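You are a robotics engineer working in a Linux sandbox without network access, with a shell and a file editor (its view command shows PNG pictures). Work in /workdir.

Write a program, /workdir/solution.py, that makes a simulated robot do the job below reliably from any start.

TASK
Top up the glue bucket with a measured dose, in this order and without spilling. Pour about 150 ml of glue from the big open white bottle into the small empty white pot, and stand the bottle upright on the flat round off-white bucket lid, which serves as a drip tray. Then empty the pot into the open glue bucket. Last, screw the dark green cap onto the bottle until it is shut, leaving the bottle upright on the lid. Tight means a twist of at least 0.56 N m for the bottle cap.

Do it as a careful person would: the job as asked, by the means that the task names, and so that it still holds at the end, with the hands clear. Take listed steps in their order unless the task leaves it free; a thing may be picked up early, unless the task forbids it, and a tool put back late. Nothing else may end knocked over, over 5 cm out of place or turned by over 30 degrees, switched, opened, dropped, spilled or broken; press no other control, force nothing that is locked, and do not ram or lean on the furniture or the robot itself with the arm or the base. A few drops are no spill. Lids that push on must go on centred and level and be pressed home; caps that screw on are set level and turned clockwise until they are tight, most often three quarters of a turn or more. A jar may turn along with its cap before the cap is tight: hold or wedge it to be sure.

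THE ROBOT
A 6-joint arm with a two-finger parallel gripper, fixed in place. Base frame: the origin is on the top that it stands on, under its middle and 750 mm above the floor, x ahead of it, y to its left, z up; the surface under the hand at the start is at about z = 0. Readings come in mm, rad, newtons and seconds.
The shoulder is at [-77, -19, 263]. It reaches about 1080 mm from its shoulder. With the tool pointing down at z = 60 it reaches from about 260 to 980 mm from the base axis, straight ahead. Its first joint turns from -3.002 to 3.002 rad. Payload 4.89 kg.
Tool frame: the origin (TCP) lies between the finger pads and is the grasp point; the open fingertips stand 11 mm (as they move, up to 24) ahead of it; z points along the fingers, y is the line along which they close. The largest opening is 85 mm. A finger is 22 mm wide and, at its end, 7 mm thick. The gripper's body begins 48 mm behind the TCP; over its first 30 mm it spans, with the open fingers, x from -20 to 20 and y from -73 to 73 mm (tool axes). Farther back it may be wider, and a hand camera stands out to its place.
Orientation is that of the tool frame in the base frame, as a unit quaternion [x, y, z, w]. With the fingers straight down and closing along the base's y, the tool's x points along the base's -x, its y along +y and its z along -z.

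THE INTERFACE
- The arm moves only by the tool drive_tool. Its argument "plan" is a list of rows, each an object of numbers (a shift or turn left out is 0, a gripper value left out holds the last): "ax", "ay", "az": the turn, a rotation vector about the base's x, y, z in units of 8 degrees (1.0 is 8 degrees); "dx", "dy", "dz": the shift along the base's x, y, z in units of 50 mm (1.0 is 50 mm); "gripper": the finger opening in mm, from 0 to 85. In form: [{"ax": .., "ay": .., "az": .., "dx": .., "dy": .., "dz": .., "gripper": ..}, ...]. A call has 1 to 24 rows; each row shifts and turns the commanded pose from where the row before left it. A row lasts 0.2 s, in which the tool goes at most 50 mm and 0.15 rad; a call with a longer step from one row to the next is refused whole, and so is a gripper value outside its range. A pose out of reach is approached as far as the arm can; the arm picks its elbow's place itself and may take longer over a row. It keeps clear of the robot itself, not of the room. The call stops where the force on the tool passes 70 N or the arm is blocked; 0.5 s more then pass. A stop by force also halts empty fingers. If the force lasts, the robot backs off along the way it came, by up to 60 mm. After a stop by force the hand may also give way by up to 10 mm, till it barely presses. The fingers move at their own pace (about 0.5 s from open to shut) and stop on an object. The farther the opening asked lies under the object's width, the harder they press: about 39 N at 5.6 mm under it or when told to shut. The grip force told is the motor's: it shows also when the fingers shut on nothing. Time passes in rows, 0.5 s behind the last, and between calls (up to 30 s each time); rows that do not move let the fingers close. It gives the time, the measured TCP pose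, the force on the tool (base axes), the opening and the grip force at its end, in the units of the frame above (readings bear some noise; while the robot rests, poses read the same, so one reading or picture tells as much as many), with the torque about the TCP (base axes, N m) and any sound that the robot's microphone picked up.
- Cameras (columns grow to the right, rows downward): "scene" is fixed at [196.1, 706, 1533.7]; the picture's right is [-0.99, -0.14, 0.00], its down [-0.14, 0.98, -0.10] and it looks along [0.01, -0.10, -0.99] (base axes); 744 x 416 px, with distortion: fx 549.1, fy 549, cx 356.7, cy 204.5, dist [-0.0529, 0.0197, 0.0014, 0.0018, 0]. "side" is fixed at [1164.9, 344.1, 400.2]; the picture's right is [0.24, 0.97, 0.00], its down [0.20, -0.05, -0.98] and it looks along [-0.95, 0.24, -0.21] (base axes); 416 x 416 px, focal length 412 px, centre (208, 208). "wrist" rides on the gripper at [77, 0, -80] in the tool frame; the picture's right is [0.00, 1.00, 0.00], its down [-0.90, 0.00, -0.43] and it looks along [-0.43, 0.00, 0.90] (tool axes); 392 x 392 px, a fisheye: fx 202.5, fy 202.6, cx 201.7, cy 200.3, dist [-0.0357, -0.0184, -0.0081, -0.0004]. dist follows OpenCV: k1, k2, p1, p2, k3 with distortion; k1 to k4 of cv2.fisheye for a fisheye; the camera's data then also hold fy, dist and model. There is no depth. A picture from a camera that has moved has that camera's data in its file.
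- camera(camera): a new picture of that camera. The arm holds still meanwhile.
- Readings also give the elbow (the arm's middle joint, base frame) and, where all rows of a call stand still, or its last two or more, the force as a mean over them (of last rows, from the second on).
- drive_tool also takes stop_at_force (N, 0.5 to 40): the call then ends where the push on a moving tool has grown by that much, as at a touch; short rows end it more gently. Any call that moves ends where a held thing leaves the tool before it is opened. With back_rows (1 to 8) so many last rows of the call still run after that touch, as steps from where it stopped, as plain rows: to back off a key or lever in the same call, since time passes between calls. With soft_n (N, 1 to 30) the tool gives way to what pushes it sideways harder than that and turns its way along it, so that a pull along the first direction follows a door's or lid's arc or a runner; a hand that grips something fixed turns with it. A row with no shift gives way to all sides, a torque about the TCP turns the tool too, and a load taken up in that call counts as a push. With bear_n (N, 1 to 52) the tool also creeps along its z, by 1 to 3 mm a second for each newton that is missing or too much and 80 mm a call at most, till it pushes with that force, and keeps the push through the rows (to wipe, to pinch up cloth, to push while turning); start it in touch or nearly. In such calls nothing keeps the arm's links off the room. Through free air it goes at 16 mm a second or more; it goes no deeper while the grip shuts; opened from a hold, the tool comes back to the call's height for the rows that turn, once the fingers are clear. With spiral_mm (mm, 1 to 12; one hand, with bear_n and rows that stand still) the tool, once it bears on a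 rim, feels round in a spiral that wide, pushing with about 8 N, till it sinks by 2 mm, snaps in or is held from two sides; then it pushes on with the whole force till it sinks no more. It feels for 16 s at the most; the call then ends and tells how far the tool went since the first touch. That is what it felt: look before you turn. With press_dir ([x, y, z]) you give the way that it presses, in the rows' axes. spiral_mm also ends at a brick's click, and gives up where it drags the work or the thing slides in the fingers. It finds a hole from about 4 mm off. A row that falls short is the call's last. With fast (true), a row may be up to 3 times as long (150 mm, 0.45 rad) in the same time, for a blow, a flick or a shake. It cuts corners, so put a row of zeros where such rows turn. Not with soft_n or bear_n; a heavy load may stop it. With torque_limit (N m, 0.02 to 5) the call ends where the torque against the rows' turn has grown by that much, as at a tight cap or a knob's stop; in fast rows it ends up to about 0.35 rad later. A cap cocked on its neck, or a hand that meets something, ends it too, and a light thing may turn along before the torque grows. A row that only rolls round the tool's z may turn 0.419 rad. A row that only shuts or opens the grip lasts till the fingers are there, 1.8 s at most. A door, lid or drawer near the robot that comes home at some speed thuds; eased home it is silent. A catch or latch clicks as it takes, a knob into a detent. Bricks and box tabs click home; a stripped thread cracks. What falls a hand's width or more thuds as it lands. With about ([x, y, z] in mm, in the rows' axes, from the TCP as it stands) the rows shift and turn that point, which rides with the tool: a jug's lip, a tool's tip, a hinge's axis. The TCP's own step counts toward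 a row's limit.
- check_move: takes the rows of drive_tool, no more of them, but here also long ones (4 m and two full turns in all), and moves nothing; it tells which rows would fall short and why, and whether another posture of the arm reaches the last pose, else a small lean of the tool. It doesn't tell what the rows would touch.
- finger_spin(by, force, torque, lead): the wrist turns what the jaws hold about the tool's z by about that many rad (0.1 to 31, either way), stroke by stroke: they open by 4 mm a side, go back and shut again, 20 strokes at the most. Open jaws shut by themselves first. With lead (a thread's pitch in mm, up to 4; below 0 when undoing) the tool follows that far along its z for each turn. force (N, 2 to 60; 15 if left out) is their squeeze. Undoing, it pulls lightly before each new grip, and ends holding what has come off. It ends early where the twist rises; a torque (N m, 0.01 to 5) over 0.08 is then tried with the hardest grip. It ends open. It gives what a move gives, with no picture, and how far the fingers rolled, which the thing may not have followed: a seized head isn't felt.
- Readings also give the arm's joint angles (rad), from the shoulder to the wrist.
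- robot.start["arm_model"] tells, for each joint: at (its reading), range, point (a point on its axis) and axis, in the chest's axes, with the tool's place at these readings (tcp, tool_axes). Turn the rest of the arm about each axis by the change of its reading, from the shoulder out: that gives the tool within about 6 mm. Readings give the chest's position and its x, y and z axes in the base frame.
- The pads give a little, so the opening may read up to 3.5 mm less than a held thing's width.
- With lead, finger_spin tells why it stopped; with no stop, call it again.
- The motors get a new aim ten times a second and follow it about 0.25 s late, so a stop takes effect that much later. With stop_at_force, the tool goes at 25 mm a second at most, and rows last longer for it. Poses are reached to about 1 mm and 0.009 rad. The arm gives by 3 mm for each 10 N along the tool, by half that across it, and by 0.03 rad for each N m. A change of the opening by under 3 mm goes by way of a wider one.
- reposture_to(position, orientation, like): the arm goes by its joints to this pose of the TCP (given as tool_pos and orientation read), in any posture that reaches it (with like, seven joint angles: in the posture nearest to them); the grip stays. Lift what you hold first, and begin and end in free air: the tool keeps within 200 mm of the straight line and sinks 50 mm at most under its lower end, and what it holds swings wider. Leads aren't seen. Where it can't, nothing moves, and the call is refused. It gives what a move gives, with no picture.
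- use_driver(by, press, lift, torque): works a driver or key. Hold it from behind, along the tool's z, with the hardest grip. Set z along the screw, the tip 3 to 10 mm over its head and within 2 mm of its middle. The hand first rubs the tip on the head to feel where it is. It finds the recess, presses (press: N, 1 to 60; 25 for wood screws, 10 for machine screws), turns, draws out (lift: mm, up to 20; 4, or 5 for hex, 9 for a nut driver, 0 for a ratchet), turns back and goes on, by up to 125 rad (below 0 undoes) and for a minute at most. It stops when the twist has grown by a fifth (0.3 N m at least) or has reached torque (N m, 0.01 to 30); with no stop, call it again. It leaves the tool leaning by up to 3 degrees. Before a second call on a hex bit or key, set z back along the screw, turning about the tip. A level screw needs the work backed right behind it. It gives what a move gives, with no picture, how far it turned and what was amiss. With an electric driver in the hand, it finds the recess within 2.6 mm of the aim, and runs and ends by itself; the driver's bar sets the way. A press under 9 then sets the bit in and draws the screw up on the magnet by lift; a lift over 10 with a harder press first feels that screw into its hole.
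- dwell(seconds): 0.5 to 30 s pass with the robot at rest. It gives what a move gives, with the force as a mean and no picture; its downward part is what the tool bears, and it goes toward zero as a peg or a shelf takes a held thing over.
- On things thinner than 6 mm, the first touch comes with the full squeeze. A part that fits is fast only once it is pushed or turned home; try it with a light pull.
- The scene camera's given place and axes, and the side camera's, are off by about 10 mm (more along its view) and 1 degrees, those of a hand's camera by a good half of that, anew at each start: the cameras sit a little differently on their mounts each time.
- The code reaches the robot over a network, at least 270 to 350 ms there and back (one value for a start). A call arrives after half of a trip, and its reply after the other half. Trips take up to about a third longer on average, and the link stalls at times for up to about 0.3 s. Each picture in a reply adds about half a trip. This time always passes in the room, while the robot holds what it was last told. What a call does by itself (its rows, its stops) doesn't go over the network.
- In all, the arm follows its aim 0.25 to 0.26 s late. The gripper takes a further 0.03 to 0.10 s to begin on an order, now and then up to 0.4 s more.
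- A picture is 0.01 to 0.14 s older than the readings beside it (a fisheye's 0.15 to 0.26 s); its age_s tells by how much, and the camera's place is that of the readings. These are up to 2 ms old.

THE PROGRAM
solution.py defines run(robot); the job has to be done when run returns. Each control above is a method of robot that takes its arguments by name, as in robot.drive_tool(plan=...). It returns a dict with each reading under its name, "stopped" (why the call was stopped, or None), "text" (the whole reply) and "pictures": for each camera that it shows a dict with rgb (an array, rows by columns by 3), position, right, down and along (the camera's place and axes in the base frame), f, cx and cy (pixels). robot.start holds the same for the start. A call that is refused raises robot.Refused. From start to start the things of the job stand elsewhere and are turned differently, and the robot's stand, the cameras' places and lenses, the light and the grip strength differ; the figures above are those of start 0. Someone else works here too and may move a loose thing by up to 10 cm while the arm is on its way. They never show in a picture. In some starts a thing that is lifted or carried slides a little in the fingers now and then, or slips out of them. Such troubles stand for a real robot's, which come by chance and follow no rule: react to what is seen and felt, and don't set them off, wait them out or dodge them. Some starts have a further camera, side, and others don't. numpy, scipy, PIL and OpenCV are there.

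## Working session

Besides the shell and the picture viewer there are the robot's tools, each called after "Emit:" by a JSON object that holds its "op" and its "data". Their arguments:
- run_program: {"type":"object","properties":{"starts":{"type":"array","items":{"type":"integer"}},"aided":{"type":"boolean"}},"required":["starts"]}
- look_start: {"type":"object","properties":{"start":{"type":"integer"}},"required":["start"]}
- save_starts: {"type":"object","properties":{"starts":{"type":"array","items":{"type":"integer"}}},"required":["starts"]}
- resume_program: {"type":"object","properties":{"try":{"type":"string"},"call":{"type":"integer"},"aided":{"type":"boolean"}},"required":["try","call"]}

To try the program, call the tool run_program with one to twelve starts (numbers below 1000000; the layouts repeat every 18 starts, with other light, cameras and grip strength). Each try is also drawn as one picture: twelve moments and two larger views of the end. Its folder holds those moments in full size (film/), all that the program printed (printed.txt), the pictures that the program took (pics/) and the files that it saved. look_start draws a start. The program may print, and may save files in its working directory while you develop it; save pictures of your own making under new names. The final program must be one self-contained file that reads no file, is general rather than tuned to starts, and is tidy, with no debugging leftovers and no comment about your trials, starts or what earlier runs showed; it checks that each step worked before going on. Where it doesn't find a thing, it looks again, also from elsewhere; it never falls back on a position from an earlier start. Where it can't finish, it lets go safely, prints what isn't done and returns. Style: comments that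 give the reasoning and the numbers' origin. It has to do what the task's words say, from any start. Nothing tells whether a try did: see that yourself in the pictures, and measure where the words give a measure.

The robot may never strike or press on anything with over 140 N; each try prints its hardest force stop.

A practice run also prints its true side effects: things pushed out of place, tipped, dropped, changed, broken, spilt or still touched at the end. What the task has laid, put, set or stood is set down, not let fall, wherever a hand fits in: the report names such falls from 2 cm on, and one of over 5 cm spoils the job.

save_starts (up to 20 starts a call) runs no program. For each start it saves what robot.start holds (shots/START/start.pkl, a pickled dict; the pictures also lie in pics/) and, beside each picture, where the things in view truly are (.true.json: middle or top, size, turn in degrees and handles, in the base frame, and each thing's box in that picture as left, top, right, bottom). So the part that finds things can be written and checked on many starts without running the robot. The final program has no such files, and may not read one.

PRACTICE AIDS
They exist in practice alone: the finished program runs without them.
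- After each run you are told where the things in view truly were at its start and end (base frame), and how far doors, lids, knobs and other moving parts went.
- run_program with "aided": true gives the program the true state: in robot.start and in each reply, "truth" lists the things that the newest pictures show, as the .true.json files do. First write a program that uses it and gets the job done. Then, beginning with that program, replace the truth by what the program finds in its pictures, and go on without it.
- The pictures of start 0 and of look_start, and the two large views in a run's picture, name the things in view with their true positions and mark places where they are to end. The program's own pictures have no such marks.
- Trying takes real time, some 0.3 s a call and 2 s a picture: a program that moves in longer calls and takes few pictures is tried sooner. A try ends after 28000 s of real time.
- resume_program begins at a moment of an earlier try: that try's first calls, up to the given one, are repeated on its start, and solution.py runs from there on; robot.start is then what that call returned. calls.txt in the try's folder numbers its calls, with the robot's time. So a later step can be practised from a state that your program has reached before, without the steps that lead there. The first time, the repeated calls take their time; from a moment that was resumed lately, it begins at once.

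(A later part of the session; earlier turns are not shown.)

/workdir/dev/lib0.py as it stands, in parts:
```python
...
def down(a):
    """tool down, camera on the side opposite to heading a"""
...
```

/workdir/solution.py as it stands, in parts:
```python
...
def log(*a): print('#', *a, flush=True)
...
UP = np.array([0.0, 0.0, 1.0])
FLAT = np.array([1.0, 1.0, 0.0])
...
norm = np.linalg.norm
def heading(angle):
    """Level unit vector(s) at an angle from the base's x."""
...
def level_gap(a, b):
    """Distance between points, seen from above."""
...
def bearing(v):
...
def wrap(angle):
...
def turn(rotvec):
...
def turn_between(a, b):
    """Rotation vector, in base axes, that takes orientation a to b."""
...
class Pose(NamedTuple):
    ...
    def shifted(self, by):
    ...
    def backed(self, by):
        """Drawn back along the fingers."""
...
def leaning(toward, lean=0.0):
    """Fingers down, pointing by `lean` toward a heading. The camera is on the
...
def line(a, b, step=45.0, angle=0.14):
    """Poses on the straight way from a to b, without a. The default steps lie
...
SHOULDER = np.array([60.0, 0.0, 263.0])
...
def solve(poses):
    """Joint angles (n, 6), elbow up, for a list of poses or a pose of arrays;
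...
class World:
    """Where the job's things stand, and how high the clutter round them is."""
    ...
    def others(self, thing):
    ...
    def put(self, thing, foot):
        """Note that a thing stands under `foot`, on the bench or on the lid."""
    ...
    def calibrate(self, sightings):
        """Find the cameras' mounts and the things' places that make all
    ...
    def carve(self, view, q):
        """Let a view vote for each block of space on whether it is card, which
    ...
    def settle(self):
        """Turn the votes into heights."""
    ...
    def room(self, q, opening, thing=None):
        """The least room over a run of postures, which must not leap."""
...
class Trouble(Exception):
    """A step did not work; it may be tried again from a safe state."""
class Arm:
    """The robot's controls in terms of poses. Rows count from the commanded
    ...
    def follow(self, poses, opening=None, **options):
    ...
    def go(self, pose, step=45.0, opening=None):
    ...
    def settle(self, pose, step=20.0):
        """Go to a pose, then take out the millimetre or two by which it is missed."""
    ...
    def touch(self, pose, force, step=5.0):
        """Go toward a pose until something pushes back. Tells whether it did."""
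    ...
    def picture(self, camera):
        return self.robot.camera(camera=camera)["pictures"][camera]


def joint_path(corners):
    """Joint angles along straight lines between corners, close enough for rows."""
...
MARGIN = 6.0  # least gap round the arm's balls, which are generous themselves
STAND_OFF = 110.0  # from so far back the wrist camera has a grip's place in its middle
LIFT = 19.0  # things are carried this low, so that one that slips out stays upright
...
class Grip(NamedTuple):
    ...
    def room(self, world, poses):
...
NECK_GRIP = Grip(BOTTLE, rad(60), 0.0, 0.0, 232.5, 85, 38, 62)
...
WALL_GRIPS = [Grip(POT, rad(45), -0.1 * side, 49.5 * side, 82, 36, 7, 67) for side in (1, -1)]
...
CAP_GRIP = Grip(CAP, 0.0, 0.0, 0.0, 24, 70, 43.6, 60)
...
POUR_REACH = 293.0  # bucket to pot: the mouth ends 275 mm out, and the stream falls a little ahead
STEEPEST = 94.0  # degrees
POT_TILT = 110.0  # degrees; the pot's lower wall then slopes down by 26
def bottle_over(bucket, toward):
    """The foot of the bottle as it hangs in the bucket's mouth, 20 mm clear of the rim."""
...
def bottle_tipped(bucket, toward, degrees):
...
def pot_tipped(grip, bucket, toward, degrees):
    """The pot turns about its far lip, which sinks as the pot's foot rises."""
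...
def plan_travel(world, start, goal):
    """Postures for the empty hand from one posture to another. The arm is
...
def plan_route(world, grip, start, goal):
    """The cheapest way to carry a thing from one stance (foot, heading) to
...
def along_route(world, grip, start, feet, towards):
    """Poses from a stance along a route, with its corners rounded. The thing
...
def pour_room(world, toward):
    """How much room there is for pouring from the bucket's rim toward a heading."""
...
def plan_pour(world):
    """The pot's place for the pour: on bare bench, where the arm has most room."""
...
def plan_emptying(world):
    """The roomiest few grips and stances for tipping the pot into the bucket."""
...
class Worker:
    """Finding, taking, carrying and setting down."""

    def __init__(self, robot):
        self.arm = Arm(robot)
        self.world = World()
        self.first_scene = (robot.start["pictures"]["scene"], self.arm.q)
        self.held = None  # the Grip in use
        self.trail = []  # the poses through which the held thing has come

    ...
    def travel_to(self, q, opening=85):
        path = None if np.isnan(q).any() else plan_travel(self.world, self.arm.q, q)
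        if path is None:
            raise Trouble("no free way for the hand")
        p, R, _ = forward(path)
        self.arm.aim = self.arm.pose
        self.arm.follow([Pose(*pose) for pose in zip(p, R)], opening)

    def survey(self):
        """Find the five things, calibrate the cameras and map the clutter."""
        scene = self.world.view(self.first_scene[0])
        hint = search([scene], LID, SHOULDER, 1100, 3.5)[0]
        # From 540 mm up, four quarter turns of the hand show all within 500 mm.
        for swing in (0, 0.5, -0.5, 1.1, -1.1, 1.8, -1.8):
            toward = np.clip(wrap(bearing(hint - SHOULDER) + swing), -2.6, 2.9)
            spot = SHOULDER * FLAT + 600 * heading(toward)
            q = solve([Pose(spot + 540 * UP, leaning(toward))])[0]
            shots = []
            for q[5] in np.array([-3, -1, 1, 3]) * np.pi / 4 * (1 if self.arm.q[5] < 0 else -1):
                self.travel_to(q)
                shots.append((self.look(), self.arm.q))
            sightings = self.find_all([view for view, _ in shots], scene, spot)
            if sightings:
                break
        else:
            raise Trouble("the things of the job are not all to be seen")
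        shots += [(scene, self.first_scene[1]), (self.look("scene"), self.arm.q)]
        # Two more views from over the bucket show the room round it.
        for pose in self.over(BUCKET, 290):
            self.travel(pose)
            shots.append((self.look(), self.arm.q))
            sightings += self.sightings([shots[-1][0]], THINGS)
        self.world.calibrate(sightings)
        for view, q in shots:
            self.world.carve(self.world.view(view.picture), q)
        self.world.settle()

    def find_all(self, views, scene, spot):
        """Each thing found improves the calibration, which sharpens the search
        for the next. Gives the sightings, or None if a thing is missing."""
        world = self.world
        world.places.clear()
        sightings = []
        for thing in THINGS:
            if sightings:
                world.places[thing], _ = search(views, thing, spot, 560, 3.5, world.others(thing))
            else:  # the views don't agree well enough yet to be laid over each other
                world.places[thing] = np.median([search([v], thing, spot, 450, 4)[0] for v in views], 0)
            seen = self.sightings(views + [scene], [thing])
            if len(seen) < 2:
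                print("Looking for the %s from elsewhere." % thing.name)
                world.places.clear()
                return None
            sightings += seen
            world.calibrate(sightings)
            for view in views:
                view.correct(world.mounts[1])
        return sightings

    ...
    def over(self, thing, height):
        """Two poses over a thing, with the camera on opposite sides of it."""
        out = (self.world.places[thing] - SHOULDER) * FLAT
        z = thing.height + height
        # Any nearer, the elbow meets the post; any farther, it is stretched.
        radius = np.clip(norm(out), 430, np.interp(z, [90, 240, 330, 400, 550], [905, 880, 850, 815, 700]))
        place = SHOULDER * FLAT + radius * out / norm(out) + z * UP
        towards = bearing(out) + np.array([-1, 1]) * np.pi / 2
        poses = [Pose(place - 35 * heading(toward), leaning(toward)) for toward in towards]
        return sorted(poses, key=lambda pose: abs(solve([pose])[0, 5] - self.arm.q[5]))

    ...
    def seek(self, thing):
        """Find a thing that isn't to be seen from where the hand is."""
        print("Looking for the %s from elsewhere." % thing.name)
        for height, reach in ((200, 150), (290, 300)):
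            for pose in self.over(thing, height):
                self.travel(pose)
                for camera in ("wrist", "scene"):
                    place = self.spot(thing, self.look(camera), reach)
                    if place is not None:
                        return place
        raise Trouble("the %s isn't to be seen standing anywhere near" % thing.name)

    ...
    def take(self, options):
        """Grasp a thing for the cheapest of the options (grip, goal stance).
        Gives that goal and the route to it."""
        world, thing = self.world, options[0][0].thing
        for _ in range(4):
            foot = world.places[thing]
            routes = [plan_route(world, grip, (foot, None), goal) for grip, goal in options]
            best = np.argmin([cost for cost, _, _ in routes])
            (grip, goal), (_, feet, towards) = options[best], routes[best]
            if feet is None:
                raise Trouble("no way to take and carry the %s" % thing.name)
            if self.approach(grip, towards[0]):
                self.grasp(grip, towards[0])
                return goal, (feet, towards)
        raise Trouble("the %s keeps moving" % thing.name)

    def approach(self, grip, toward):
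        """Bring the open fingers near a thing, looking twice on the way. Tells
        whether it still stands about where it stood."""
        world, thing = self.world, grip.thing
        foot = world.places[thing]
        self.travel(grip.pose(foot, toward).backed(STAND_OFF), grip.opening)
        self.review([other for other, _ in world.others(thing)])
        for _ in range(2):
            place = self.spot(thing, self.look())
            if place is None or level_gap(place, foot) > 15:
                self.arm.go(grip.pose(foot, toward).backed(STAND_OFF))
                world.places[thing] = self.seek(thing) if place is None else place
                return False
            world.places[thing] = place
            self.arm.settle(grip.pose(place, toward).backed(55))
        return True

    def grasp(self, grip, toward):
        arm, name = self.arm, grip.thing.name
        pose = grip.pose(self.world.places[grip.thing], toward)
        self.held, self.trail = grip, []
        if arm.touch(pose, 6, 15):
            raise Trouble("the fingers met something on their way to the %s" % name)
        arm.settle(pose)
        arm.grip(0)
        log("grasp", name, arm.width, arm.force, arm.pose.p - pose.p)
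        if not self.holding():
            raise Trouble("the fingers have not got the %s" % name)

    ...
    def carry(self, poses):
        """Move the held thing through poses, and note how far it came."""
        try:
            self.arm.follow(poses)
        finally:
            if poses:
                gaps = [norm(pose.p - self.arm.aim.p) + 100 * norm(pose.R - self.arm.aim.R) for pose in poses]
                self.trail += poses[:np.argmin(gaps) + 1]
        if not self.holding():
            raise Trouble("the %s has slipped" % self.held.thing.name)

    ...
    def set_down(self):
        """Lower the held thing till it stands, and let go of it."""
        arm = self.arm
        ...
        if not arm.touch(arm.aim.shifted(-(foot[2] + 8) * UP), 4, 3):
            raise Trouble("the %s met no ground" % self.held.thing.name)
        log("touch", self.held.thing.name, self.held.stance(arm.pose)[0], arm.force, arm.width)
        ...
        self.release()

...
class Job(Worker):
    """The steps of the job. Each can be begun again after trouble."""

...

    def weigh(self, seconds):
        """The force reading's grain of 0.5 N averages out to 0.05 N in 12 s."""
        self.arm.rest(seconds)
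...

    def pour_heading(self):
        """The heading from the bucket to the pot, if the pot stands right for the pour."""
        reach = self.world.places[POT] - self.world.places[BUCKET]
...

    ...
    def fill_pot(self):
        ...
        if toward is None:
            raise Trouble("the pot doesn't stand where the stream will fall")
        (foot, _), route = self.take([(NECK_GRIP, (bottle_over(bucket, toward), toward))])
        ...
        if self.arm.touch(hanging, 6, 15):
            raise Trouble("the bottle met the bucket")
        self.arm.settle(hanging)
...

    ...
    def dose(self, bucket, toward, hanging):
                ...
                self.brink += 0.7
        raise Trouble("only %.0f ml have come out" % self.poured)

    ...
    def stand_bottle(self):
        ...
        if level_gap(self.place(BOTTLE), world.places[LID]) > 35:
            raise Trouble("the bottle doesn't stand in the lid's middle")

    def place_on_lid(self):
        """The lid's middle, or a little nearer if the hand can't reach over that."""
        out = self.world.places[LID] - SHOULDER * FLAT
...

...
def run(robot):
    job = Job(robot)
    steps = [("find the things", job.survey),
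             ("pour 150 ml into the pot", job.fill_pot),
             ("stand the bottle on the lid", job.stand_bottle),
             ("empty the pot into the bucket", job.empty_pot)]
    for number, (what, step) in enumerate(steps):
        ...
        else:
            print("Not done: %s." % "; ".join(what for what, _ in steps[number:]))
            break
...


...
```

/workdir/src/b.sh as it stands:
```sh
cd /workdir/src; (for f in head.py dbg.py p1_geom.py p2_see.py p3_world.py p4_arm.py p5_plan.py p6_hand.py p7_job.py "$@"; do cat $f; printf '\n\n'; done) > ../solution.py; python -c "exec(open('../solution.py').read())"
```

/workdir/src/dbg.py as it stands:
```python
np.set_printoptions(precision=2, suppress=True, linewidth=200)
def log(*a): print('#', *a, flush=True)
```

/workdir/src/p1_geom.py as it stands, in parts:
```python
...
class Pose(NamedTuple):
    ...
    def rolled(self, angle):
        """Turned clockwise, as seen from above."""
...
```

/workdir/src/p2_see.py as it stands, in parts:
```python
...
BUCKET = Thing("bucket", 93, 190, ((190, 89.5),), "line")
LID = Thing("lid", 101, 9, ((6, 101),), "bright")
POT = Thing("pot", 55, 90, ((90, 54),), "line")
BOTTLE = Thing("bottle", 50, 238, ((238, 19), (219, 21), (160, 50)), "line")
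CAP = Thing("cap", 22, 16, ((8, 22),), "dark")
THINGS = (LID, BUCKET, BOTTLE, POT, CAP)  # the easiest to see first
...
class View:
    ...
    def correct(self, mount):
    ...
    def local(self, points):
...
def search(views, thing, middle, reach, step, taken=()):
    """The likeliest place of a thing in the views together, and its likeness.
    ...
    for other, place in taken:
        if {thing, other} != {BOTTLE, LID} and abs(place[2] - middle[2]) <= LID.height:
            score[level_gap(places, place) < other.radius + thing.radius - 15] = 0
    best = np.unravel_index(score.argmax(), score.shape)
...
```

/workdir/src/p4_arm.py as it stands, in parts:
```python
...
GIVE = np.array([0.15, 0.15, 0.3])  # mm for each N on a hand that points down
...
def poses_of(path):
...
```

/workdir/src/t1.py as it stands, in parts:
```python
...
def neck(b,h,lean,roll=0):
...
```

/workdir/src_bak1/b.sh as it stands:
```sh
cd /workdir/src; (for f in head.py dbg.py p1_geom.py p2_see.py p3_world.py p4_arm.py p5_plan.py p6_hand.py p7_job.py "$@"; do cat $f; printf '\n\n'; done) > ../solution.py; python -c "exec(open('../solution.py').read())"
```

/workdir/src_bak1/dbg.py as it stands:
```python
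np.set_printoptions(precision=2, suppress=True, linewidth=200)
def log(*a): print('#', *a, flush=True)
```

```bash
cd /workdir/src; python - <<'EOF'
def sub(f, a, b):
    s=open(f).read(); assert s.count(a)==1, (f,a,s.count(a)); open(f,'w').write(s.replace(a,b))
sub('p2_see.py','''        if {thing, other} != {BOTTLE, LID} and abs(place[2] - middle[2]) <= LID.height:
''','''        stackable = LID in (thing, other) and BUCKET not in (thing, other)
        if not stackable and abs(place[2] - middle[2]) <= LID.height:
''')
EOF
cat > p6_hand.py <<'EOF'
# ---------------------------------------------------- looking and handling

class Worker:
    """Finding, taking, carrying and setting down."""

    def __init__(self, robot):
        self.arm = Arm(robot)
        self.world = World()
        self.first_scene = (robot.start["pictures"]["scene"], self.arm.q)
        self.held = None  # the Grip in use
        self.trail = []  # the poses through which the held thing has come

    def look(self, camera="wrist"):
        return self.world.view(self.arm.picture(camera))

    def travel(self, pose, opening=85):
        self.travel_to(solve([pose])[0], opening)

    def travel_to(self, q, opening=85):
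        path = None if np.isnan(q).any() else plan_travel(self.world, self.arm.q, q)
        if path is None:
            raise Trouble("no free way for the hand")
        self.arm.aim = self.arm.pose
        self.arm.follow(poses_of(path), opening)

    def glide(self, pose):
        """A short move, with or without a thing, that may roll the hand far."""
        q = solve([self.arm.aim, pose])
        path = None if np.isnan(q).any() else joint_path(q)
        if path is None or self.world.room(path, self.arm.width, CAP) < 0:
            raise Trouble("no room to turn the hand")
        (self.carry if self.held else self.arm.follow)(poses_of(path))

    def survey(self):
        """Find the five things, calibrate the cameras and map the clutter."""
        scene = self.world.view(self.first_scene[0])
        hint = search([scene], LID, SHOULDER * FLAT, 1100, 3.5)[0]
        # From 540 mm up, four quarter turns of the hand show all within 500 mm.
        for swing in (0, 0.5, -0.5, 1.1, -1.1):
            toward = np.clip(wrap(bearing(hint - SHOULDER) + swing), -1.4, 2.9)
            spot = SHOULDER * FLAT + 600 * heading(toward)
            q = solve([Pose(spot + 540 * UP, leaning(toward))])[0]
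            shots = []
            for q[5] in np.array([-3, -1, 1, 3]) * np.pi / 4 * (1 if self.arm.q[5] < 0 else -1):
                self.travel_to(q)
                shots.append((self.look(), self.arm.q))
            sightings = self.find_all([view for view, _ in shots], scene, spot)
            if sightings:
                break
        else:
            raise Trouble("the things of the job are not all to be seen")
        shots += [(scene, self.first_scene[1]), (self.look("scene"), self.arm.q)]
        # Two more views from over the bucket show the room round it.
        for pose in self.over(BUCKET, 290):
            self.travel(pose)
            shots.append((self.look(), self.arm.q))
            sightings += self.sightings([shots[-1][0]], THINGS)
        self.world.calibrate(sightings)
        for view, q in shots:
            self.world.carve(self.world.view(view.picture), q)
        self.world.settle()

    def find_all(self, views, scene, spot):
        """Each thing found improves the calibration, which sharpens the search
        for the next. Gives the sightings, or None if a thing is missing."""
        world = self.world
        world.places.clear()
        sightings = []
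        for thing in THINGS:
            if sightings:
                world.places[thing], _ = search(views, thing, spot, 560, 3.5, world.others(thing))
            else:  # the views don't agree well enough yet to be laid over each other
                world.places[thing] = np.median([search([v], thing, spot, 450, 4)[0] for v in views], 0)
            seen = self.sightings(views + [scene], [thing])
            if len(seen) < 2:
                print("Looking for the %s from elsewhere." % thing.name)
                world.places.clear()
                return None
            sightings += seen
            world.calibrate(sightings)
            for view in views:
                view.correct(world.mounts[1])
        return sightings

    def sightings(self, views, things):
        found = []
        for view, thing in product(views, things):
            place, score = search([view], thing, self.world.places[thing], 25 if view.fisheye else 50, 2.5)
            fit = fit_ring(view, thing, place)
            if score > 0.35 and fit.share > 0.6:
                found.append((view, thing, view.local(fit.place + thing.rings[0][0] * UP)))
        return found

    def over(self, thing, height):
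        """Two poses over a thing, with the camera on opposite sides of it."""
        out = (self.world.places[thing] - SHOULDER) * FLAT
        z = self.world.places[thing][2] + thing.height + height
        # Any nearer, the elbow meets the post; any farther, it is stretched.
        radius = np.clip(norm(out), 430, np.interp(z, [90, 240, 330, 400, 550], [905, 880, 850, 815, 700]))
        place = SHOULDER * FLAT + radius * out / norm(out) + z * UP
        towards = bearing(out) + np.array([1, -1]) * np.pi / 2
        poses = [Pose(place - 35 * heading(toward), leaning(toward)) for toward in towards]
        return sorted(poses, key=lambda pose: abs(solve([pose])[0, 5] - self.arm.q[5]))

    def spot(self, thing, view, reach=130, share=0.45):
        """Where a view shows at least a share of a thing's outline near its last place, or None."""
        place, score = search([view], thing, self.world.places[thing], reach, 2.5, self.world.others(thing))
        fit = fit_ring(view, thing, place)
        return fit.place if score > 0.3 and fit.share > share else None

    def seek(self, thing):
        """Find a thing that isn't to be seen from where the hand is."""
        print("Looking for the %s from elsewhere." % thing.name)
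        for height, reach in ((200, 150), (290, 300)):
            for pose in self.over(thing, height):
                self.travel(pose)
                for camera in ("wrist", "scene"):
                    place = self.spot(thing, self.look(camera), reach, 0.6)
                    if place is not None:
                        return place
        raise Trouble("the %s isn't to be seen standing anywhere near" % thing.name)

    def locate(self, thing):
        """Look where a thing stands now."""
        place = self.spot(thing, self.look())
        self.world.put(thing, self.seek(thing) if place is None else place)
        return self.world.places[thing]

    def measure(self, thing):
        """Place a thing that the hand is over to a millimetre: what is left of
        the camera's error cancels between views from opposite sides."""
        places = []
        for pose in self.over(thing, 55):
            self.glide(pose)
            places.append(self.spot(thing, self.look(), share=0.6))
            if places[-1] is None:
                raise Trouble("the %s isn't to be seen under the hand" % thing.name)
        self.world.places[thing] = np.mean(places, 0)
        return self.world.places[thing]

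    def review(self, things):
        """Check on things from where the hand is. One that is hidden counts as
        unmoved; one that has been moved calls for a new plan."""
        views = [self.look(), self.look("scene")]
        moved = []
        for thing in things:
            places = [place for view in views if (place := self.spot(thing, view, share=0.65)) is not None]
            if places and level_gap(np.array(places), self.world.places[thing]).min() > 9:
                self.world.put(thing, places[0])
                moved.append(thing.name)
        return moved

    def expect(self, things):
        moved = self.review(things)
        if moved:
            raise Trouble("the %s has been moved" % " and the ".join(moved))

    def take(self, options):
        """Grasp a thing for the cheapest of the options (grip, goal stance).
        Gives that goal and the poses that lead to it."""
        world, thing = self.world, options[0][0].thing
        foot = world.places[thing]
        plans = [(*plan_route(world, grip, (foot, None), goal), grip, goal) for grip, goal in options]
        for _, feet, towards, grip, goal in sorted(plans, key=lambda plan: plan[0]):
            if feet is not None and grip.room(world, along_route(world, grip, (foot, towards[0]), feet, towards)) > 2:
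                self.approach(grip, towards[0])
                self.grasp(grip, towards[0])
                return goal, along_route(world, grip, self.stance(), feet, towards)
        raise Trouble("no way to take and carry the %s" % thing.name)

    def approach(self, grip, toward):
        """Bring the open fingers near a thing, looking twice on the way."""
        world, thing = self.world, grip.thing
        foot = world.places[thing]
        stand_off = grip.pose(foot, toward).backed(STAND_OFF)
        self.travel(stand_off, grip.opening)
        self.expect([other for other, _ in world.others(thing)])
        for _ in range(2):
            place = self.spot(thing, self.look())
            if place is None or level_gap(place, foot) > 15:
                self.arm.go(stand_off)
                world.put(thing, self.seek(thing) if place is None else place)
                raise Trouble("the %s isn't where it was" % thing.name)
            world.put(thing, place)
            self.arm.settle(grip.pose(place, toward).backed(55))

    def grasp(self, grip, toward):
        arm, name = self.arm, grip.thing.name
        pose = grip.pose(self.world.places[grip.thing], toward)
        self.held, self.trail = grip, []
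        if arm.touch(pose, 6, 15):
            raise Trouble("the fingers met something on their way to the %s" % name)
        arm.settle(pose)
        arm.grip(0)
        if not self.holding():
            raise Trouble("the fingers have not got the %s" % name)
        self.trail = [pose]

    def holding(self):
        return self.held is not None and abs(self.arm.width - self.held.width) < 4

    def stance(self):
        return self.held.stance(self.arm.aim)

    def carry(self, poses):
        """Move the held thing through poses, and note how far it came."""
        try:
            self.arm.follow(poses)
        finally:
            if poses:
                gaps = [norm(pose.p - self.arm.aim.p) + 100 * norm(pose.R - self.arm.aim.R) for pose in poses]
                self.trail += poses[:np.argmin(gaps) + 1]
        if not self.holding():
            raise Trouble("the %s has slipped" % self.held.thing.name)

    def back_out(self, whole=False):
        """Take the held thing back along its trail till it is low over bench or
        lid, or the whole way."""
        poses = []
        while len(self.trail) > 1:
            poses += line(poses[-1] if poses else self.arm.aim, self.trail.pop(), 31, 0.1)
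            if not whole and self.held.stance(poses[-1])[0][2] < LIFT + 11:
                break
        self.arm.follow(poses)

    def set_down(self):
        """Lower the held thing till it stands, and let go of it."""
        arm = self.arm
        foot, _ = self.stance()
        if not arm.touch(arm.aim.shifted(-(foot[2] + 8) * UP), 4, 3):
            raise Trouble("the %s met no ground" % self.held.thing.name)
        arm.go(arm.aim.shifted(-1.5 * UP))  # the rest of its weight, at 0.3 mm for each N
        self.release()

    def release(self):
        arm, grip = self.arm, self.held
        self.world.put(grip.thing, self.stance()[0])
        self.held = None
        arm.grip(grip.opening)
        arm.go(arm.aim.backed(STAND_OFF), 25)

    def let_go(self):
        """After trouble: set down what is held, if need be where it was taken
        from, and draw the hand back."""
        for whole in (False, True, True):
            try:
                if self.held and self.trail and self.arm.width > self.held.width / 2:
                    self.back_out(whole)
                    self.set_down()
                elif self.held:
                    self.release()
            except Trouble as trouble:
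                print("Trouble in letting go: %s." % trouble)
EOF
cat > p7_job.py <<'EOF'
# --------------------------------------------------------------------- job

DOSE = 150.0  # ml
NEWTONS_PER_ML = 0.01354  # sodium silicate glue, by the label: 1.38 g/ml
# A brisk tip, held for 1.8 s, lets out 0.52 of the glue that stands over the
# mouth's lower edge. That is 43 ml for each degree beyond the brink.
BRINK = 84.9  # degrees, for the bottle as it is filled
ML_PER_DEGREE = 43.0
SHARE_PER_TIP = 0.52
EMPTY_POT = 0.3  # N

CAP_SEATED = 10.0  # mm that the cap sinks over the mouth till its thread takes
CAP_SHUT = 13.0  # and till it is shut
TIGHT = 0.56  # N m
# There is no second hand to hold the bottle, so it is wedged against the lid:
# its foot bears 0.0085 N m for each N on it. Its own 9 N and a push just under
# the robot's stop at 70 N make that 0.64 N m.
WEDGE = 66.0
TIP_OPENING, TIP_REACH = 24.0, 23.5  # the fingertips then stand near the cap's edge, so far ahead of the TCP


class Job(Worker):
    """The steps of the job. Each can be begun again after trouble."""

    def __init__(self, robot):
        super().__init__(robot)
        self.full_weight = None
        self.poured = 0.0
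        self.brink = BRINK
        self.emptied = False
        self.cap_shut = False

    def weigh(self, seconds):
        """The force reading's grain of 0.5 N averages out to 0.05 N in 12 s."""
        self.arm.rest(seconds)
        return -self.arm.force[2]

    def pour_heading(self):
        """The heading from the bucket to the pot, if the pot stands right for the pour."""
        reach = self.world.places[POT] - self.world.places[BUCKET]
        if abs(norm(reach) - POUR_REACH) < 14 and pour_room(self.world, bearing(reach)) > MARGIN - 3:
            return bearing(reach)
        return None

    def fetch_pot(self):
        if self.pour_heading() is None:
            spot = plan_pour(self.world)
            self.carry(self.take([(grip, (spot, None)) for grip in WALL_GRIPS])[1])
            self.set_down()
            self.locate(POT)

    def fill_pot(self):
        if self.poured > DOSE - 7:
            return
        self.fetch_pot()
        toward, bucket = self.pour_heading(), self.world.places[BUCKET]
        if toward is None:
            raise Trouble("the pot doesn't stand where the stream will fall")
        (foot, _), poses = self.take([(NECK_GRIP, (bottle_over(bucket, toward), toward))])
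        low = max(next(k for k, pose in enumerate(poses) if NECK_GRIP.stance(pose)[0][2] > 60) - 1, 1)
        self.carry(poses[:low])
        self.expect([BUCKET, POT])
        self.carry(poses[low:])
        hanging = NECK_GRIP.pose(foot, toward)
        if self.arm.touch(hanging, 6, 15):
            raise Trouble("the bottle met the bucket")
        self.arm.settle(hanging)
        self.dose(bucket, toward, hanging)

    def dose(self, bucket, toward, hanging):
        """Pour in short tips, and weigh the hanging bottle between them."""
        if self.full_weight is None:
            self.full_weight = self.weigh(16)
        for _ in range(8):
            self.check_aim(bucket + POUR_REACH * heading(toward))
            wanted = min(DOSE + 5 - self.poured, 100)
            peak = min(self.brink + (self.poured + wanted / SHARE_PER_TIP) / ML_PER_DEGREE, STEEPEST)
            self.tip_bottle(bucket, toward, peak)
            self.arm.go(hanging, 7)
            self.arm.rest(1)
            before, self.poured = self.poured, (self.full_weight - self.weigh(12)) / NEWTONS_PER_ML
            if self.poured > DOSE - 7:
                print("Poured %.0f ml." % self.poured)
                return
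            if self.poured - before > 10:
                self.brink = peak - (before + (self.poured - before) / SHARE_PER_TIP) / ML_PER_DEGREE
            else:
                self.brink += 0.7
        raise Trouble("only %.0f ml have come out" % self.poured)

    def check_aim(self, target):
        """No tip without the bottle in hand and the pot in sight under the stream."""
        place = self.spot(POT, self.look())
        if place is None:
            place = self.spot(POT, self.look("scene"), share=0.6)
        if place is not None:
            self.world.put(POT, place)
        if place is None or level_gap(place, target) > 20:
            raise Trouble("the pot isn't where the stream will fall")
        if not self.holding():
            raise Trouble("the bottle has slipped")

    def tip_bottle(self, bucket, toward, peak):
        """Up to the peak, hold and back out of the flow in one call, so that the
        network's delays don't change the dose."""
        arm = self.arm
        arm.go(bottle_tipped(bucket, toward, [0])[0], 7)
        try:
            arm.follow(bottle_tipped(bucket, toward, np.linspace(0, 45, 13)[1:]))
            arm.follow(bottle_tipped(bucket, toward, [*np.linspace(45, peak, 13)[1:], *[peak] * 9,
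                                                      *(peak - 3.7 * np.arange(1, 4))]))
        finally:
            if arm.width > NECK_GRIP.width / 2:
                tilt = np.degrees(norm(turn_between(leaning(toward, NECK_GRIP.lean), arm.aim.R)))
                arm.follow(bottle_tipped(bucket, toward, np.linspace(tilt, 0, int(tilt / 3.7) + 2)[1:]))

    def on_lid(self):
        return level_gap(self.world.places[BOTTLE], self.world.places[LID]) < 40

    def place_on_lid(self):
        """The lid's middle, or a little nearer if the hand can't reach over that."""
        out = self.world.places[LID] - SHOULDER * FLAT
        return self.world.places[LID] - np.clip(norm(out) - 855, 0, 28) * out / norm(out) + LID.height * UP

    def stand_bottle(self):
        if self.held:
            self.back_out()
        elif self.on_lid():
            return
        else:
            self.carry(self.take([(NECK_GRIP, (self.place_on_lid(), None))])[1])
        for _ in range(3):
            self.review([LID])
            if level_gap(self.stance()[0], self.place_on_lid()) < 5:
                break
            _, feet, towards = plan_route(self.world, NECK_GRIP, self.stance(), (self.place_on_lid(), None))
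            if feet is None:
                raise Trouble("no way to the lid with this grip")
            self.carry(along_route(self.world, NECK_GRIP, self.stance(), feet, towards))
        self.set_down()
        self.locate(BOTTLE)
        self.review([LID])
        if not self.on_lid():
            raise Trouble("the bottle doesn't stand in the lid's middle")

    def empty_pot(self):
        if self.emptied:
            return
        bucket = self.world.places[BUCKET]
        options = plan_emptying(self.world)
        if not options:
            raise Trouble("no room to tip the pot over the bucket")
        (foot, toward), poses = self.take(options)
        grip = self.held
        self.carry(poses[:1])
        self.expect([BUCKET])
        self.carry(poses[1:])
        self.arm.settle(grip.pose(foot, toward))
        self.carry(pot_tipped(grip, bucket, toward, np.linspace(0, POT_TILT, 25)[1:]))
        for _ in range(8):
            if self.weigh(5) < EMPTY_POT + 0.15:
                break
        else:
            raise Trouble("the pot doesn't run empty")
        self.arm.rest(5)  # the last drops
        self.emptied = True
        self.back_out(whole=True)
        self.set_down()
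        self.locate(POT)

    def close_bottle(self):
        if self.world.places[CAP][2] < BOTTLE.height / 2:
            self.stand_bottle()
            self.put_cap_on()
            self.screw_cap()
        elif not self.cap_shut:
            self.take_cap_again()
            self.screw_cap()
        self.tighten_cap()

    def wound_back(self, foot):
        """The cap's grip with the wrist at -2.7 rad, which leaves it 5.4 rad to turn."""
        return CAP_GRIP.pose(foot, solve([CAP_GRIP.pose(foot, 0.0)])[0, 0] - 0.44)

    def put_cap_on(self):
        arm = self.arm
        views = self.over(BOTTLE, 55)
        first_view = max(views, key=lambda pose: solve([pose])[0, 5])
        self.carry(self.take([(CAP_GRIP, CAP_GRIP.stance(first_view))])[1])
        mouth = self.measure(BOTTLE) + BOTTLE.height * UP
        if not self.on_lid():
            raise Trouble("the bottle has been moved off the lid")
        pose = self.wound_back(mouth)
        self.glide(pose.shifted(31 * UP))
        arm.settle(pose.shifted(6 * UP))
        if not arm.touch(pose.shifted(-(CAP_SHUT + 4) * UP), 3, 2):
            raise Trouble("the cap met no neck")

    def take_cap_again(self):
        arm = self.arm
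        self.travel(self.over(CAP, 55)[0], CAP_GRIP.opening)
        pose = self.wound_back(self.measure(CAP))
        self.glide(pose.shifted(40 * UP))
        self.held, self.trail = CAP_GRIP, []
        arm.settle(pose)
        arm.grip(0)

    def screw_cap(self):
        """Turn till the bottle turns along, which it does only with a shut cap."""
        arm = self.arm
        self.trail = []  # from here on, the cap stays on the neck
        try:
            for k in range(16):
                if arm.q[5] > 2.2:
                    arm.grip(CAP_GRIP.opening)
                    self.glide(self.wound_back(self.stance()[0]))
                    arm.grip(0)
                if not self.holding():
                    raise Trouble("the cap has slipped")
                # A light push lets a cap that sits on the rim find the neck.
                arm.follow([arm.aim.rolled(0.26 * row) for row in (1, 2, 3)], bear_n=8 if k < 2 else 20)
                if k > 2 and arm.torque[2] > 0.19:
                    self.cap_shut = True
                    return
            raise Trouble("the cap doesn't shut")
        finally:
            foot = self.world.places[BOTTLE][2] + BOTTLE.height - CAP_SHUT
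            self.world.places[CAP], self.held = self.stance()[0] * FLAT + foot * UP, None
            arm.grip(CAP_GRIP.opening)
            arm.go(arm.aim.backed(50), 25)

    def tighten_cap(self):
        """The cap would slide through the fingers under the wedging push, so the
        fingertips push and turn on its top."""
        arm = self.arm
        pose = Pose(self.measure(CAP) + (CAP.height + TIP_REACH) * UP, arm.aim.R)
        arm.grip(TIP_OPENING)
        try:
            arm.settle(pose.shifted(14 * UP))
            if not arm.touch(pose.shifted(-6 * UP), 3, 2):
                raise Trouble("the fingertips met no cap")
            if arm.pose.p[2] > pose.p[2] + 2.5:
                self.cap_shut = False
                raise Trouble("the cap stands too high")
            twists = []
            while len(twists) < 12 and (len(twists) < 4 or np.mean(twists[-2:]) > np.mean(twists[-4:-2]) + 0.02):
                for _ in range(8):
                    self.push(WEDGE)
                    if arm.force[2] > WEDGE - 3:
                        break
                arm.follow(line(arm.aim, arm.aim.rolled(0.09), angle=0.03) + [arm.aim.rolled(0.09)] * 2)
                twists.append(arm.torque[2])
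        finally:
            arm.attempt(line(arm.aim, Pose(pose.p, arm.aim.R), 5))
            arm.go(Pose(pose.p + 40 * UP, arm.aim.R), 20)
        twist = np.convolve(twists, [0.5, 0.5]).max()
        if twist < TIGHT + 0.02:
            raise Trouble("the cap took only %.2f N m" % twist)
        print("Tightened the cap with %.2f N m." % twist)

    def push(self, force):
        """Bend the arm nearer to a straight push down. A side force would tilt
        the bottle's foot and loosen its hold."""
        arm = self.arm
        aim = arm.aim.shifted(np.clip((arm.force - force * UP) * GIVE, -6, 6))
        arm.follow(line(arm.aim, aim, 3) + [aim] * 3)


def run(robot):
    job = Job(robot)
    steps = [("find the things", job.survey),
             ("pour 150 ml into the pot", job.fill_pot),
             ("stand the bottle on the lid", job.stand_bottle),
             ("empty the pot into the bucket", job.empty_pot),
             ("screw the cap on tight", job.close_bottle)]
    for number, (what, step) in enumerate(steps):
        for _ in range(7):
            try:
                step()
                break
            except Trouble as trouble:
                print("Trouble while trying to %s: %s." % (what, trouble))
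                job.let_go()
        else:
            print("Not done: %s." % "; ".join(what for what, _ in steps[number:]))
            return
    job.arm.attempt(line(job.arm.aim, job.arm.aim.backed(60)), 85)
    print("Done.")
EOF
cat > xd.py <<'EOF'
# debugging overlay
import sys as _sys
_T = {'t': 0.0, 'truth': {}}
_NM = {'glue bucket': 'bucket', 'bucket lid': 'lid', 'glue pot': 'pot', 'glue refill bottle': 'bottle'}
def _caller():
    f = _sys._getframe(2); out = []
    while f and len(out) < 3:
        if f.f_code.co_name not in ('follow', 'attempt', '<listcomp>', 'run', '<module>', 'w'): out.append(f.f_code.co_name)
        if f.f_code.co_name == 'run': break
        f = f.f_back
    return '<'.join(out)
def _note(r):
    _T['t'] = r.get('time', _T['t'])
    if r.get('truth') and r.get('pictures'):
        _T['truth'] = {_NM.get(x['name'], 'cap' if x['name'].endswith('cap') else x['name'][:10]): x for x in r['truth']}
def _tr(n):
    x = _T['truth'].get(n)
    return '' if x is None else 'T%s y%s t%s' % (x['centre'], x.get('yaw'), x.get('tilt'))
_read = Arm.read
def read(self, r): _note(r); _read(self, r)
Arm.read = read
def picture(self, camera):
    r = self.robot.camera(camera=camera); _note(r); return r['pictures'][camera]
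Arm.picture = picture
_att = Arm.attempt
def attempt(self, poses, opening=None, **o):
    s = _att(self, poses, opening, **o)
    log('%.0f' % _T['t'], _caller(), len(poses), o or '', 'p', self.pose.p.round(1), 'F', self.force.round(1), 'T', self.torque, 'w', self.width, 'q6 %.2f' % self.q[5], ('STOP ' + s[:90]) if s else '')
    return s
Arm.attempt = attempt
_rest = Arm.rest
def rest(self, t):
    _rest(self, t); log('%.0f' % _T['t'], 'rest', t, self.force, self.torque, self.width)
Arm.rest = rest
_fit = fit_ring
def fit_ring(view, thing, place):
    _T['fit'] = _fit(view, thing, place); return _T['fit']
_spot = Worker.spot
def spot(self, thing, view, *a, **k):
    p = _spot(self, thing, view, *a, **k); f = _T['fit']
    if f.share > 0.3: log('     spot', thing.name, 'fish' if view.fisheye else 'scene', f.place.round(1), 'd', (f.place - self.world.places[thing])[:2].round(1), 'sh %.2f r %.1f' % (f.share, f.radius), 'ok' if p is not None else 'no', _tr(thing.name))
    return p
Worker.spot = spot
_tip = Job.tip_bottle
def tip_bottle(self, bucket, toward, peak):
    log('TIP peak %.2f brink %.2f poured %.1f' % (peak, self.brink, self.poured)); _tip(self, bucket, toward, peak)
Job.tip_bottle = tip_bottle
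_lg = Worker.let_go
def let_go(self):
    self.look(); log('   truth', {n: _tr(n) for n in _T['truth'] if n in ('pot', 'bottle', 'cap', 'lid', 'bucket')}); self.look('scene'); log('   truth', {n: _tr(n) for n in _T['truth'] if n in ('pot', 'bottle', 'cap', 'lid', 'bucket')}); _lg(self)
Worker.let_go = let_go
EOF
bash b.sh xd.py; python -m pyflakes ../solution.py 2>/dev/null | head
```

```text
(no output)
```

```bash
cd /workdir/src; python - <<'EOF'
def sub(f, a, b):
    s=open(f).read(); assert s.count(a)==1, (f,a,s.count(a)); open(f,'w').write(s.replace(a,b))
sub('p7_job.py',"                    self.glide(self.wound_back(self.stance()[0]))\n","                    arm.follow([arm.aim.rolled(-0.4 * row) for row in range(1, 11)])\n")
sub('p7_job.py',"arm.attempt(line(arm.aim, Pose(pose.p, arm.aim.R), 5))","arm.attempt(line(arm.aim, Pose(pose.p + 10 * UP, arm.aim.R), 5))")
EOF
bash b.sh xd.py
```

```text
(no output)
```

Emit:
{"op": "run_program", "data": {"starts": [2,5], "aided": true}}

```text
start 2: the program ran to its end; ended at 454 s after 253 calls; force stops 0; side effects: glue bottle/cap tipped; picture: runs/036_start2/film.png
truly, at the start (base frame, mm): glue refill bottle middle [137.0, 880.0, 119.0], turned 99.0 degrees; glue pot middle [390.0, 830.0, 45.0], turned -63.0 degrees; bucket lid middle [280.0, 620.0, 5.0], turned -180.0 degrees; glue bucket middle [269.0, 323.0, 95.0], turned -172.0 degrees; honeycomb pad middle [399.0, 75.0, 314.0], turned -80.0 degrees; honeycomb pad middle [261.0, 93.0, 314.0], turned -83.0 degrees; honeycomb pad middle [404.0, 77.0, 284.0], turned -80.0 degrees; honeycomb pad middle [262.0, 96.0, 284.0], turned -84.0 degrees; honeycomb pad middle [405.0, 77.0, 254.0], turned -80.0 degrees; honeycomb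 pad middle [260.0, 93.0, 254.0], turned -82.0 degrees; honeycomb pad middle [403.0, 73.0, 224.0], turned -79.0 degrees; honeycomb pad middle [257.0, 94.0, 224.0], turned -83.0 degrees; honeycomb pad middle [408.0, 69.0, 194.0], turned -80.0 degrees; honeycomb pad middle [256.0, 96.0, 194.0], turned -83.0 degrees; honeycomb pad middle [405.0, 75.0, 164.0], turned -80.0 degrees; honeycomb pad middle [457.0, -111.0, 344.0], turned -81.0 degrees
truly, at the end (base frame, mm): glue refill bottle middle [279.0, 619.0, 128.0], turned -174.0 degrees; glue pot middle [69.0, 521.0, 49.0], turned 39.0 degrees; bucket lid middle [280.0, 620.0, 4.0], turned -180.0 degrees; glue bucket middle [269.0, 323.0, 95.0], turned -172.0 degrees; paper scrap middle [83.0, 530.0, 2.0], turned -180.0 degrees; empty sachet middle [134.0, 448.0, 4.0], its own corners [[170.0, 462.0, 0.0], [130.0, 487.0, 3.0], [106.0, 440.0, 1.0], [139.0, 409.0, 0.0]], 95% lying open; foil scrap middle [246.0, 485.0, 3.0], turned -180.0 degrees; bottle cap middle [197.0, 806.0, 8.0], turned -59.0 degrees; paper scrap middle [218.0, 458.0, 2.0], turned 180.0 degrees; bucket handle middle [322.0, 330.0, 94.0], turned to -135.0 degrees (shut -135.0, open 135.0); empty sachet middle [402.0, 482.0, 5.0], its own corners [[380.0, 501.0, 0.0], [372.0, 476.0, 1.0], [421.0, 458.0, 4.0], [431.0, 492.0, 0.0]], 76% lying open
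truly, parts that move: bucket handle turns from -135 (shut) to 135 (open) degrees: -135 at the start, -135 to -135 on the way, -135 at the end
91 r 101.3 ok T[280.0, 620.0, 4.0] y-180.0 t0
#      spot bucket scene [267.9 321.5   0. ] d [-0.7  1. ] sh 0.67 r 93.6 ok T[269.0, 323.0, 95.0] y-172.0 t0
#      spot bottle scene [279.7 618.6   9. ] d [0.4 0.4] sh 1.00 r 18.0 ok T[279.0, 619.0, 128.0] y-174.0 t0
#      spot pot scene [137.1 554.    0. ] d [70.6 34. ] sh 0.60 r 51.7 no T[69.0, 521.0, 49.0] y39.0 t4
# 437 go<approach<take 1  p [158.1 623.  133.8] F [-0.1  0.   0.2] T [0.   0.01 0.01] w 70.3 q6 1.37 
Looking for the cap from elsewhere.
# 440 travel_to<travel<seek 10  p [192.  617.2 216.4] F [ 0.2 -0.2 -0.5] T [ 0.   -0.02  0.01] w 85.0 q6 1.30 
#      spot cap fish [243.2 500.4   0. ] d [  84.9 -122.1] sh 0.50 r 21.3 no T[197.0, 806.0, 8.0] y-59.0 t180
#      spot cap scene [187.4 608.2   0. ] d [ 29.1 -14.3] sh 0.49 r 21.2 no T[197.0, 806.0, 8.0] y-59.0 t180
# 448 travel_to<travel<seek 30  p [123.9 628.7 215.6] F [ 0.   0.9 -1.1] T [ 0.   -0.02  0.  ] w 85.0 q6 -1.73 
#      spot cap fish [244.2 518.9   0. ] d [  85.9 -103.7] sh 0.36 r 20.4 no T[197.0, 806.0, 8.0] y-59.0 t180
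#      spot cap scene [193.3 552.4   0. ] d [ 35.  -70.2] sh 0.48 r 19.8 no T[197.0, 806.0, 8.0] y-59.0 t180
# 451 travel_to<travel<seek 5  p [123.3 626.9 306.3] F [-0.3  0.2 -0.1] T [ 0.   -0.03  0.  ] w 85.0 q6 -1.73 
#      spot cap scene [197.4 803.9   0. ] d [ 39.1 181.4] sh 0.77 r 21.8 ok T[197.0, 806.0, 8.0] y-59.0 t180
Trouble while trying to screw the cap on tight: the cap isn't where it was.
#    truth {'bottle': 'T[279.0, 619.0, 128.0] y-174.0 t0', 'pot': 'T[69.0, 521.0, 49.0] y39.0 t4', 'lid': 'T[280.0, 620.0, 4.0] y-180.0 t0', 'bucket': 'T[269.0, 323.0, 95.0] y-172.0 t0', 'cap': 'T[197.0, 806.0, 8.0] y-59.0 t180'}
#    truth {'bottle': 'T[279.0, 619.0, 128.0] y-174.0 t0', 'pot': 'T[69.0, 521.0, 49.0] y39.0 t4', 'lid': 'T[280.0, 620.0, 4.0] y-180.0 t0', 'bucket': 'T[269.0, 323.0, 95.0] y-172.0 t0', 'cap': 'T[197.0, 806.0, 8.0] y-59.0 t180'}
Trouble while trying to screw the cap on tight: no way to take and carry the cap.
#    truth {'bottle': 'T[279.0, 619.0, 128.0] y-174.0 t0', 'pot': 'T[69.0, 521.0, 49.0] y39.0 t4', 'lid': 'T[280.0, 620.0, 4.0] y-180.0 t0', 'bucket': 'T[269.0, 323.0, 95.0] y-172.0 t0', 'cap': 'T[197.0, 806.0, 8.0] y-59.0 t180'}
#    truth {'bottle': 'T[279.0, 619.0, 128.0] y-174.0 t0', 'pot': 'T[69.0, 521.0, 49.0] y39.0 t4', 'lid': 'T[280.0, 620.0, 4.0] y-180.0 t0', 'bucket': 'T[269.0, 323.0, 95.0] y-172.0 t0', 'cap': 'T[197.0, 806.0, 8.0] y-59.0 t180'}
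Not done: screw the cap on tight.

start 5: the program ran to its end; ended at 383 s after 200 calls; force stops 0; side effects: none; picture: runs/036_start5/film.png
truly, at the start (base frame, mm): glue refill bottle middle [35.0, 656.0, 119.0], turned -174.0 degrees; glue pot middle [544.0, 859.0, 45.0], turned -49.0 degrees; bucket lid middle [215.0, 853.0, 5.0], turned -95.0 degrees; glue bucket middle [269.0, 323.0, 95.0], turned -172.0 degrees; honeycomb pad middle [399.0, 75.0, 314.0], turned -80.0 degrees; honeycomb pad middle [404.0, 77.0, 284.0], turned -80.0 degrees; honeycomb pad middle [405.0, 77.0, 254.0], turned -80.0 degrees; honeycomb pad middle [261.0, 93.0, 314.0], turned -83.0 degrees; honeycomb pad middle [403.0, 73.0, 224.0], turned -79.0 degrees; honeycomb pad middle [262.0, 96.0, 284.0], turned -84.0 degrees; honeycomb pad middle [408.0, 69.0, 194.0], turned -80.0 degrees; honeycomb pad middle [260.0, 93.0, 254.0], turned -82.0 degrees; honeycomb pad middle [405.0, 75.0, 164.0], turned -80.0 degrees; honeycomb pad middle [257.0, 94.0, 224.0], turned -83.0 degrees; honeycomb pad middle [457.0, -111.0, 344.0], turned -81.0 degrees; honeycomb pad middle [256.0, 96.0, 194.0], turned -83.0 degrees
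truly, at the end (base frame, mm): glue refill bottle middle [212.0, 841.0, 128.0], turned 145.0 degrees; glue pot middle [70.0, 509.0, 48.0], turned 154.0 degrees; bucket lid middle [215.0, 853.0, 4.0], turned -95.0 degrees; glue bucket middle [269.0, 323.0, 95.0], turned -172.0 degrees; bottle cap middle [0.0, 830.0, 8.0], turned 180.0 degrees; iron weight middle [-300.0, 735.0, 38.0], turned -176.0 degrees; empty sachet middle [134.0, 448.0, 4.0], its own corners [[170.0, 462.0, 0.0], [130.0, 487.0, 3.0], [106.0, 440.0, 1.0], [139.0, 409.0, 0.0]], 95% lying open
truly, parts that move: bucket handle turns from -135 (shut) to 135 (open) degrees: -135 at the start, -135 to -135 on the way, -135 at the end
 while trying to screw the cap on tight: the cap isn't where it was.
#    truth {'bottle': 'T[212.0, 841.0, 128.0] y145.0 t0', 'pot': 'T[70.0, 509.0, 48.0] y154.0 t4', 'lid': 'T[215.0, 853.0, 4.0] y-95.0 t0', 'bucket': 'T[269.0, 323.0, 95.0] y-172.0 t0', 'cap': 'T[0.0, 830.0, 8.0] y180.0 t0'}
#    truth {'bottle': 'T[212.0, 841.0, 128.0] y145.0 t0', 'pot': 'T[70.0, 509.0, 48.0] y154.0 t4', 'lid': 'T[215.0, 853.0, 4.0] y-95.0 t0', 'bucket': 'T[269.0, 323.0, 95.0] y-172.0 t0', 'cap': 'T[0.0, 830.0, 8.0] y180.0 t0'}
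# 372 travel_to<travel<approach 12  p [  1.2 829.8 133.8] F [ 0.1 -0.2  0.5] T [-0.04  0.01  0.01] w 70.1 q6 0.79 
#      spot lid fish [221.6 852.6   0. ] d [ 4.7 -1.7] sh 0.31 r 104.3 no T[215.0, 853.0, 4.0] y-95.0 t0
#      spot lid scene [217.  853.9   0. ] d [ 0.  -0.4] sh 0.81 r 101.5 ok T[215.0, 853.0, 4.0] y-95.0 t0
#      spot bucket scene [269.5 322.1   0. ] d [0.  0.4] sh 0.98 r 93.4 ok T[269.0, 323.0, 95.0] y-172.0 t0
#      spot bottle scene [213.  841.4   9. ] d [-0.6  0.4] sh 1.00 r 18.9 ok T[212.0, 841.0, 128.0] y145.0 t0
#      spot pot scene [ 33.4 604.5   0. ] d [-35.7  97.2] sh 0.38 r 53.0 no T[70.0, 509.0, 48.0] y154.0 t4
#      spot cap fish [  1.8 830.5   0. ] d [0.2 0.8] sh 0.86 r 22.1 ok T[0.0, 830.0, 8.0] y180.0 t0
# 375 go<settle<approach 3  p [  2.4 830.1  78.5] F [ 0.2  0.  -0.7] T [-0.02  0.01  0.  ] w 70.1 q6 0.79 
# 376 go<settle<approach 1  p [  1.2 830.1  79.5] F [-0.3 -0.2  0.1] T [ 0.    0.   -0.01] w 70.1 q6 0.79 
#      spot cap fish [ -1.3 825.7   0. ] d [-3.  -4.8] sh 0.39 r 22.8 no T[0.0, 830.0, 8.0] y180.0 t0
# 378 go<approach<take 2  p [  2.3 830.7 132.8] F [-0.4  0.  -0.1] T [-0.01  0.02  0.02] w 70.1 q6 0.79 
Looking for the cap from elsewhere.
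# 381 travel_to<travel<seek 12  p [ 34.6 830.8 218.4] F [ 0.5 -0.2  0.2] T [-0.02  0.02  0.01] w 85.3 q6 1.37 
#      spot cap fish [  1.6 829.9   0. ] d [-0.2 -0.6] sh 0.88 r 22.0 ok T[0.0, 830.0, 8.0] y180.0 t0
Trouble while trying to screw the cap on tight: the cap isn't where it was.
#    truth {'bottle': 'T[212.0, 841.0, 128.0] y145.0 t0', 'pot': 'T[70.0, 509.0, 48.0] y154.0 t4', 'lid': 'T[215.0, 853.0, 4.0] y-95.0 t0', 'bucket': 'T[269.0, 323.0, 95.0] y-172.0 t0', 'cap': 'T[0.0, 830.0, 8.0] y180.0 t0'}
#    truth {'bottle': 'T[212.0, 841.0, 128.0] y145.0 t0', 'pot': 'T[70.0, 509.0, 48.0] y154.0 t4', 'lid': 'T[215.0, 853.0, 4.0] y-95.0 t0', 'bucket': 'T[269.0, 323.0, 95.0] y-172.0 t0', 'cap': 'T[0.0, 830.0, 8.0] y180.0 t0'}
Not done: screw the cap on tight.
```

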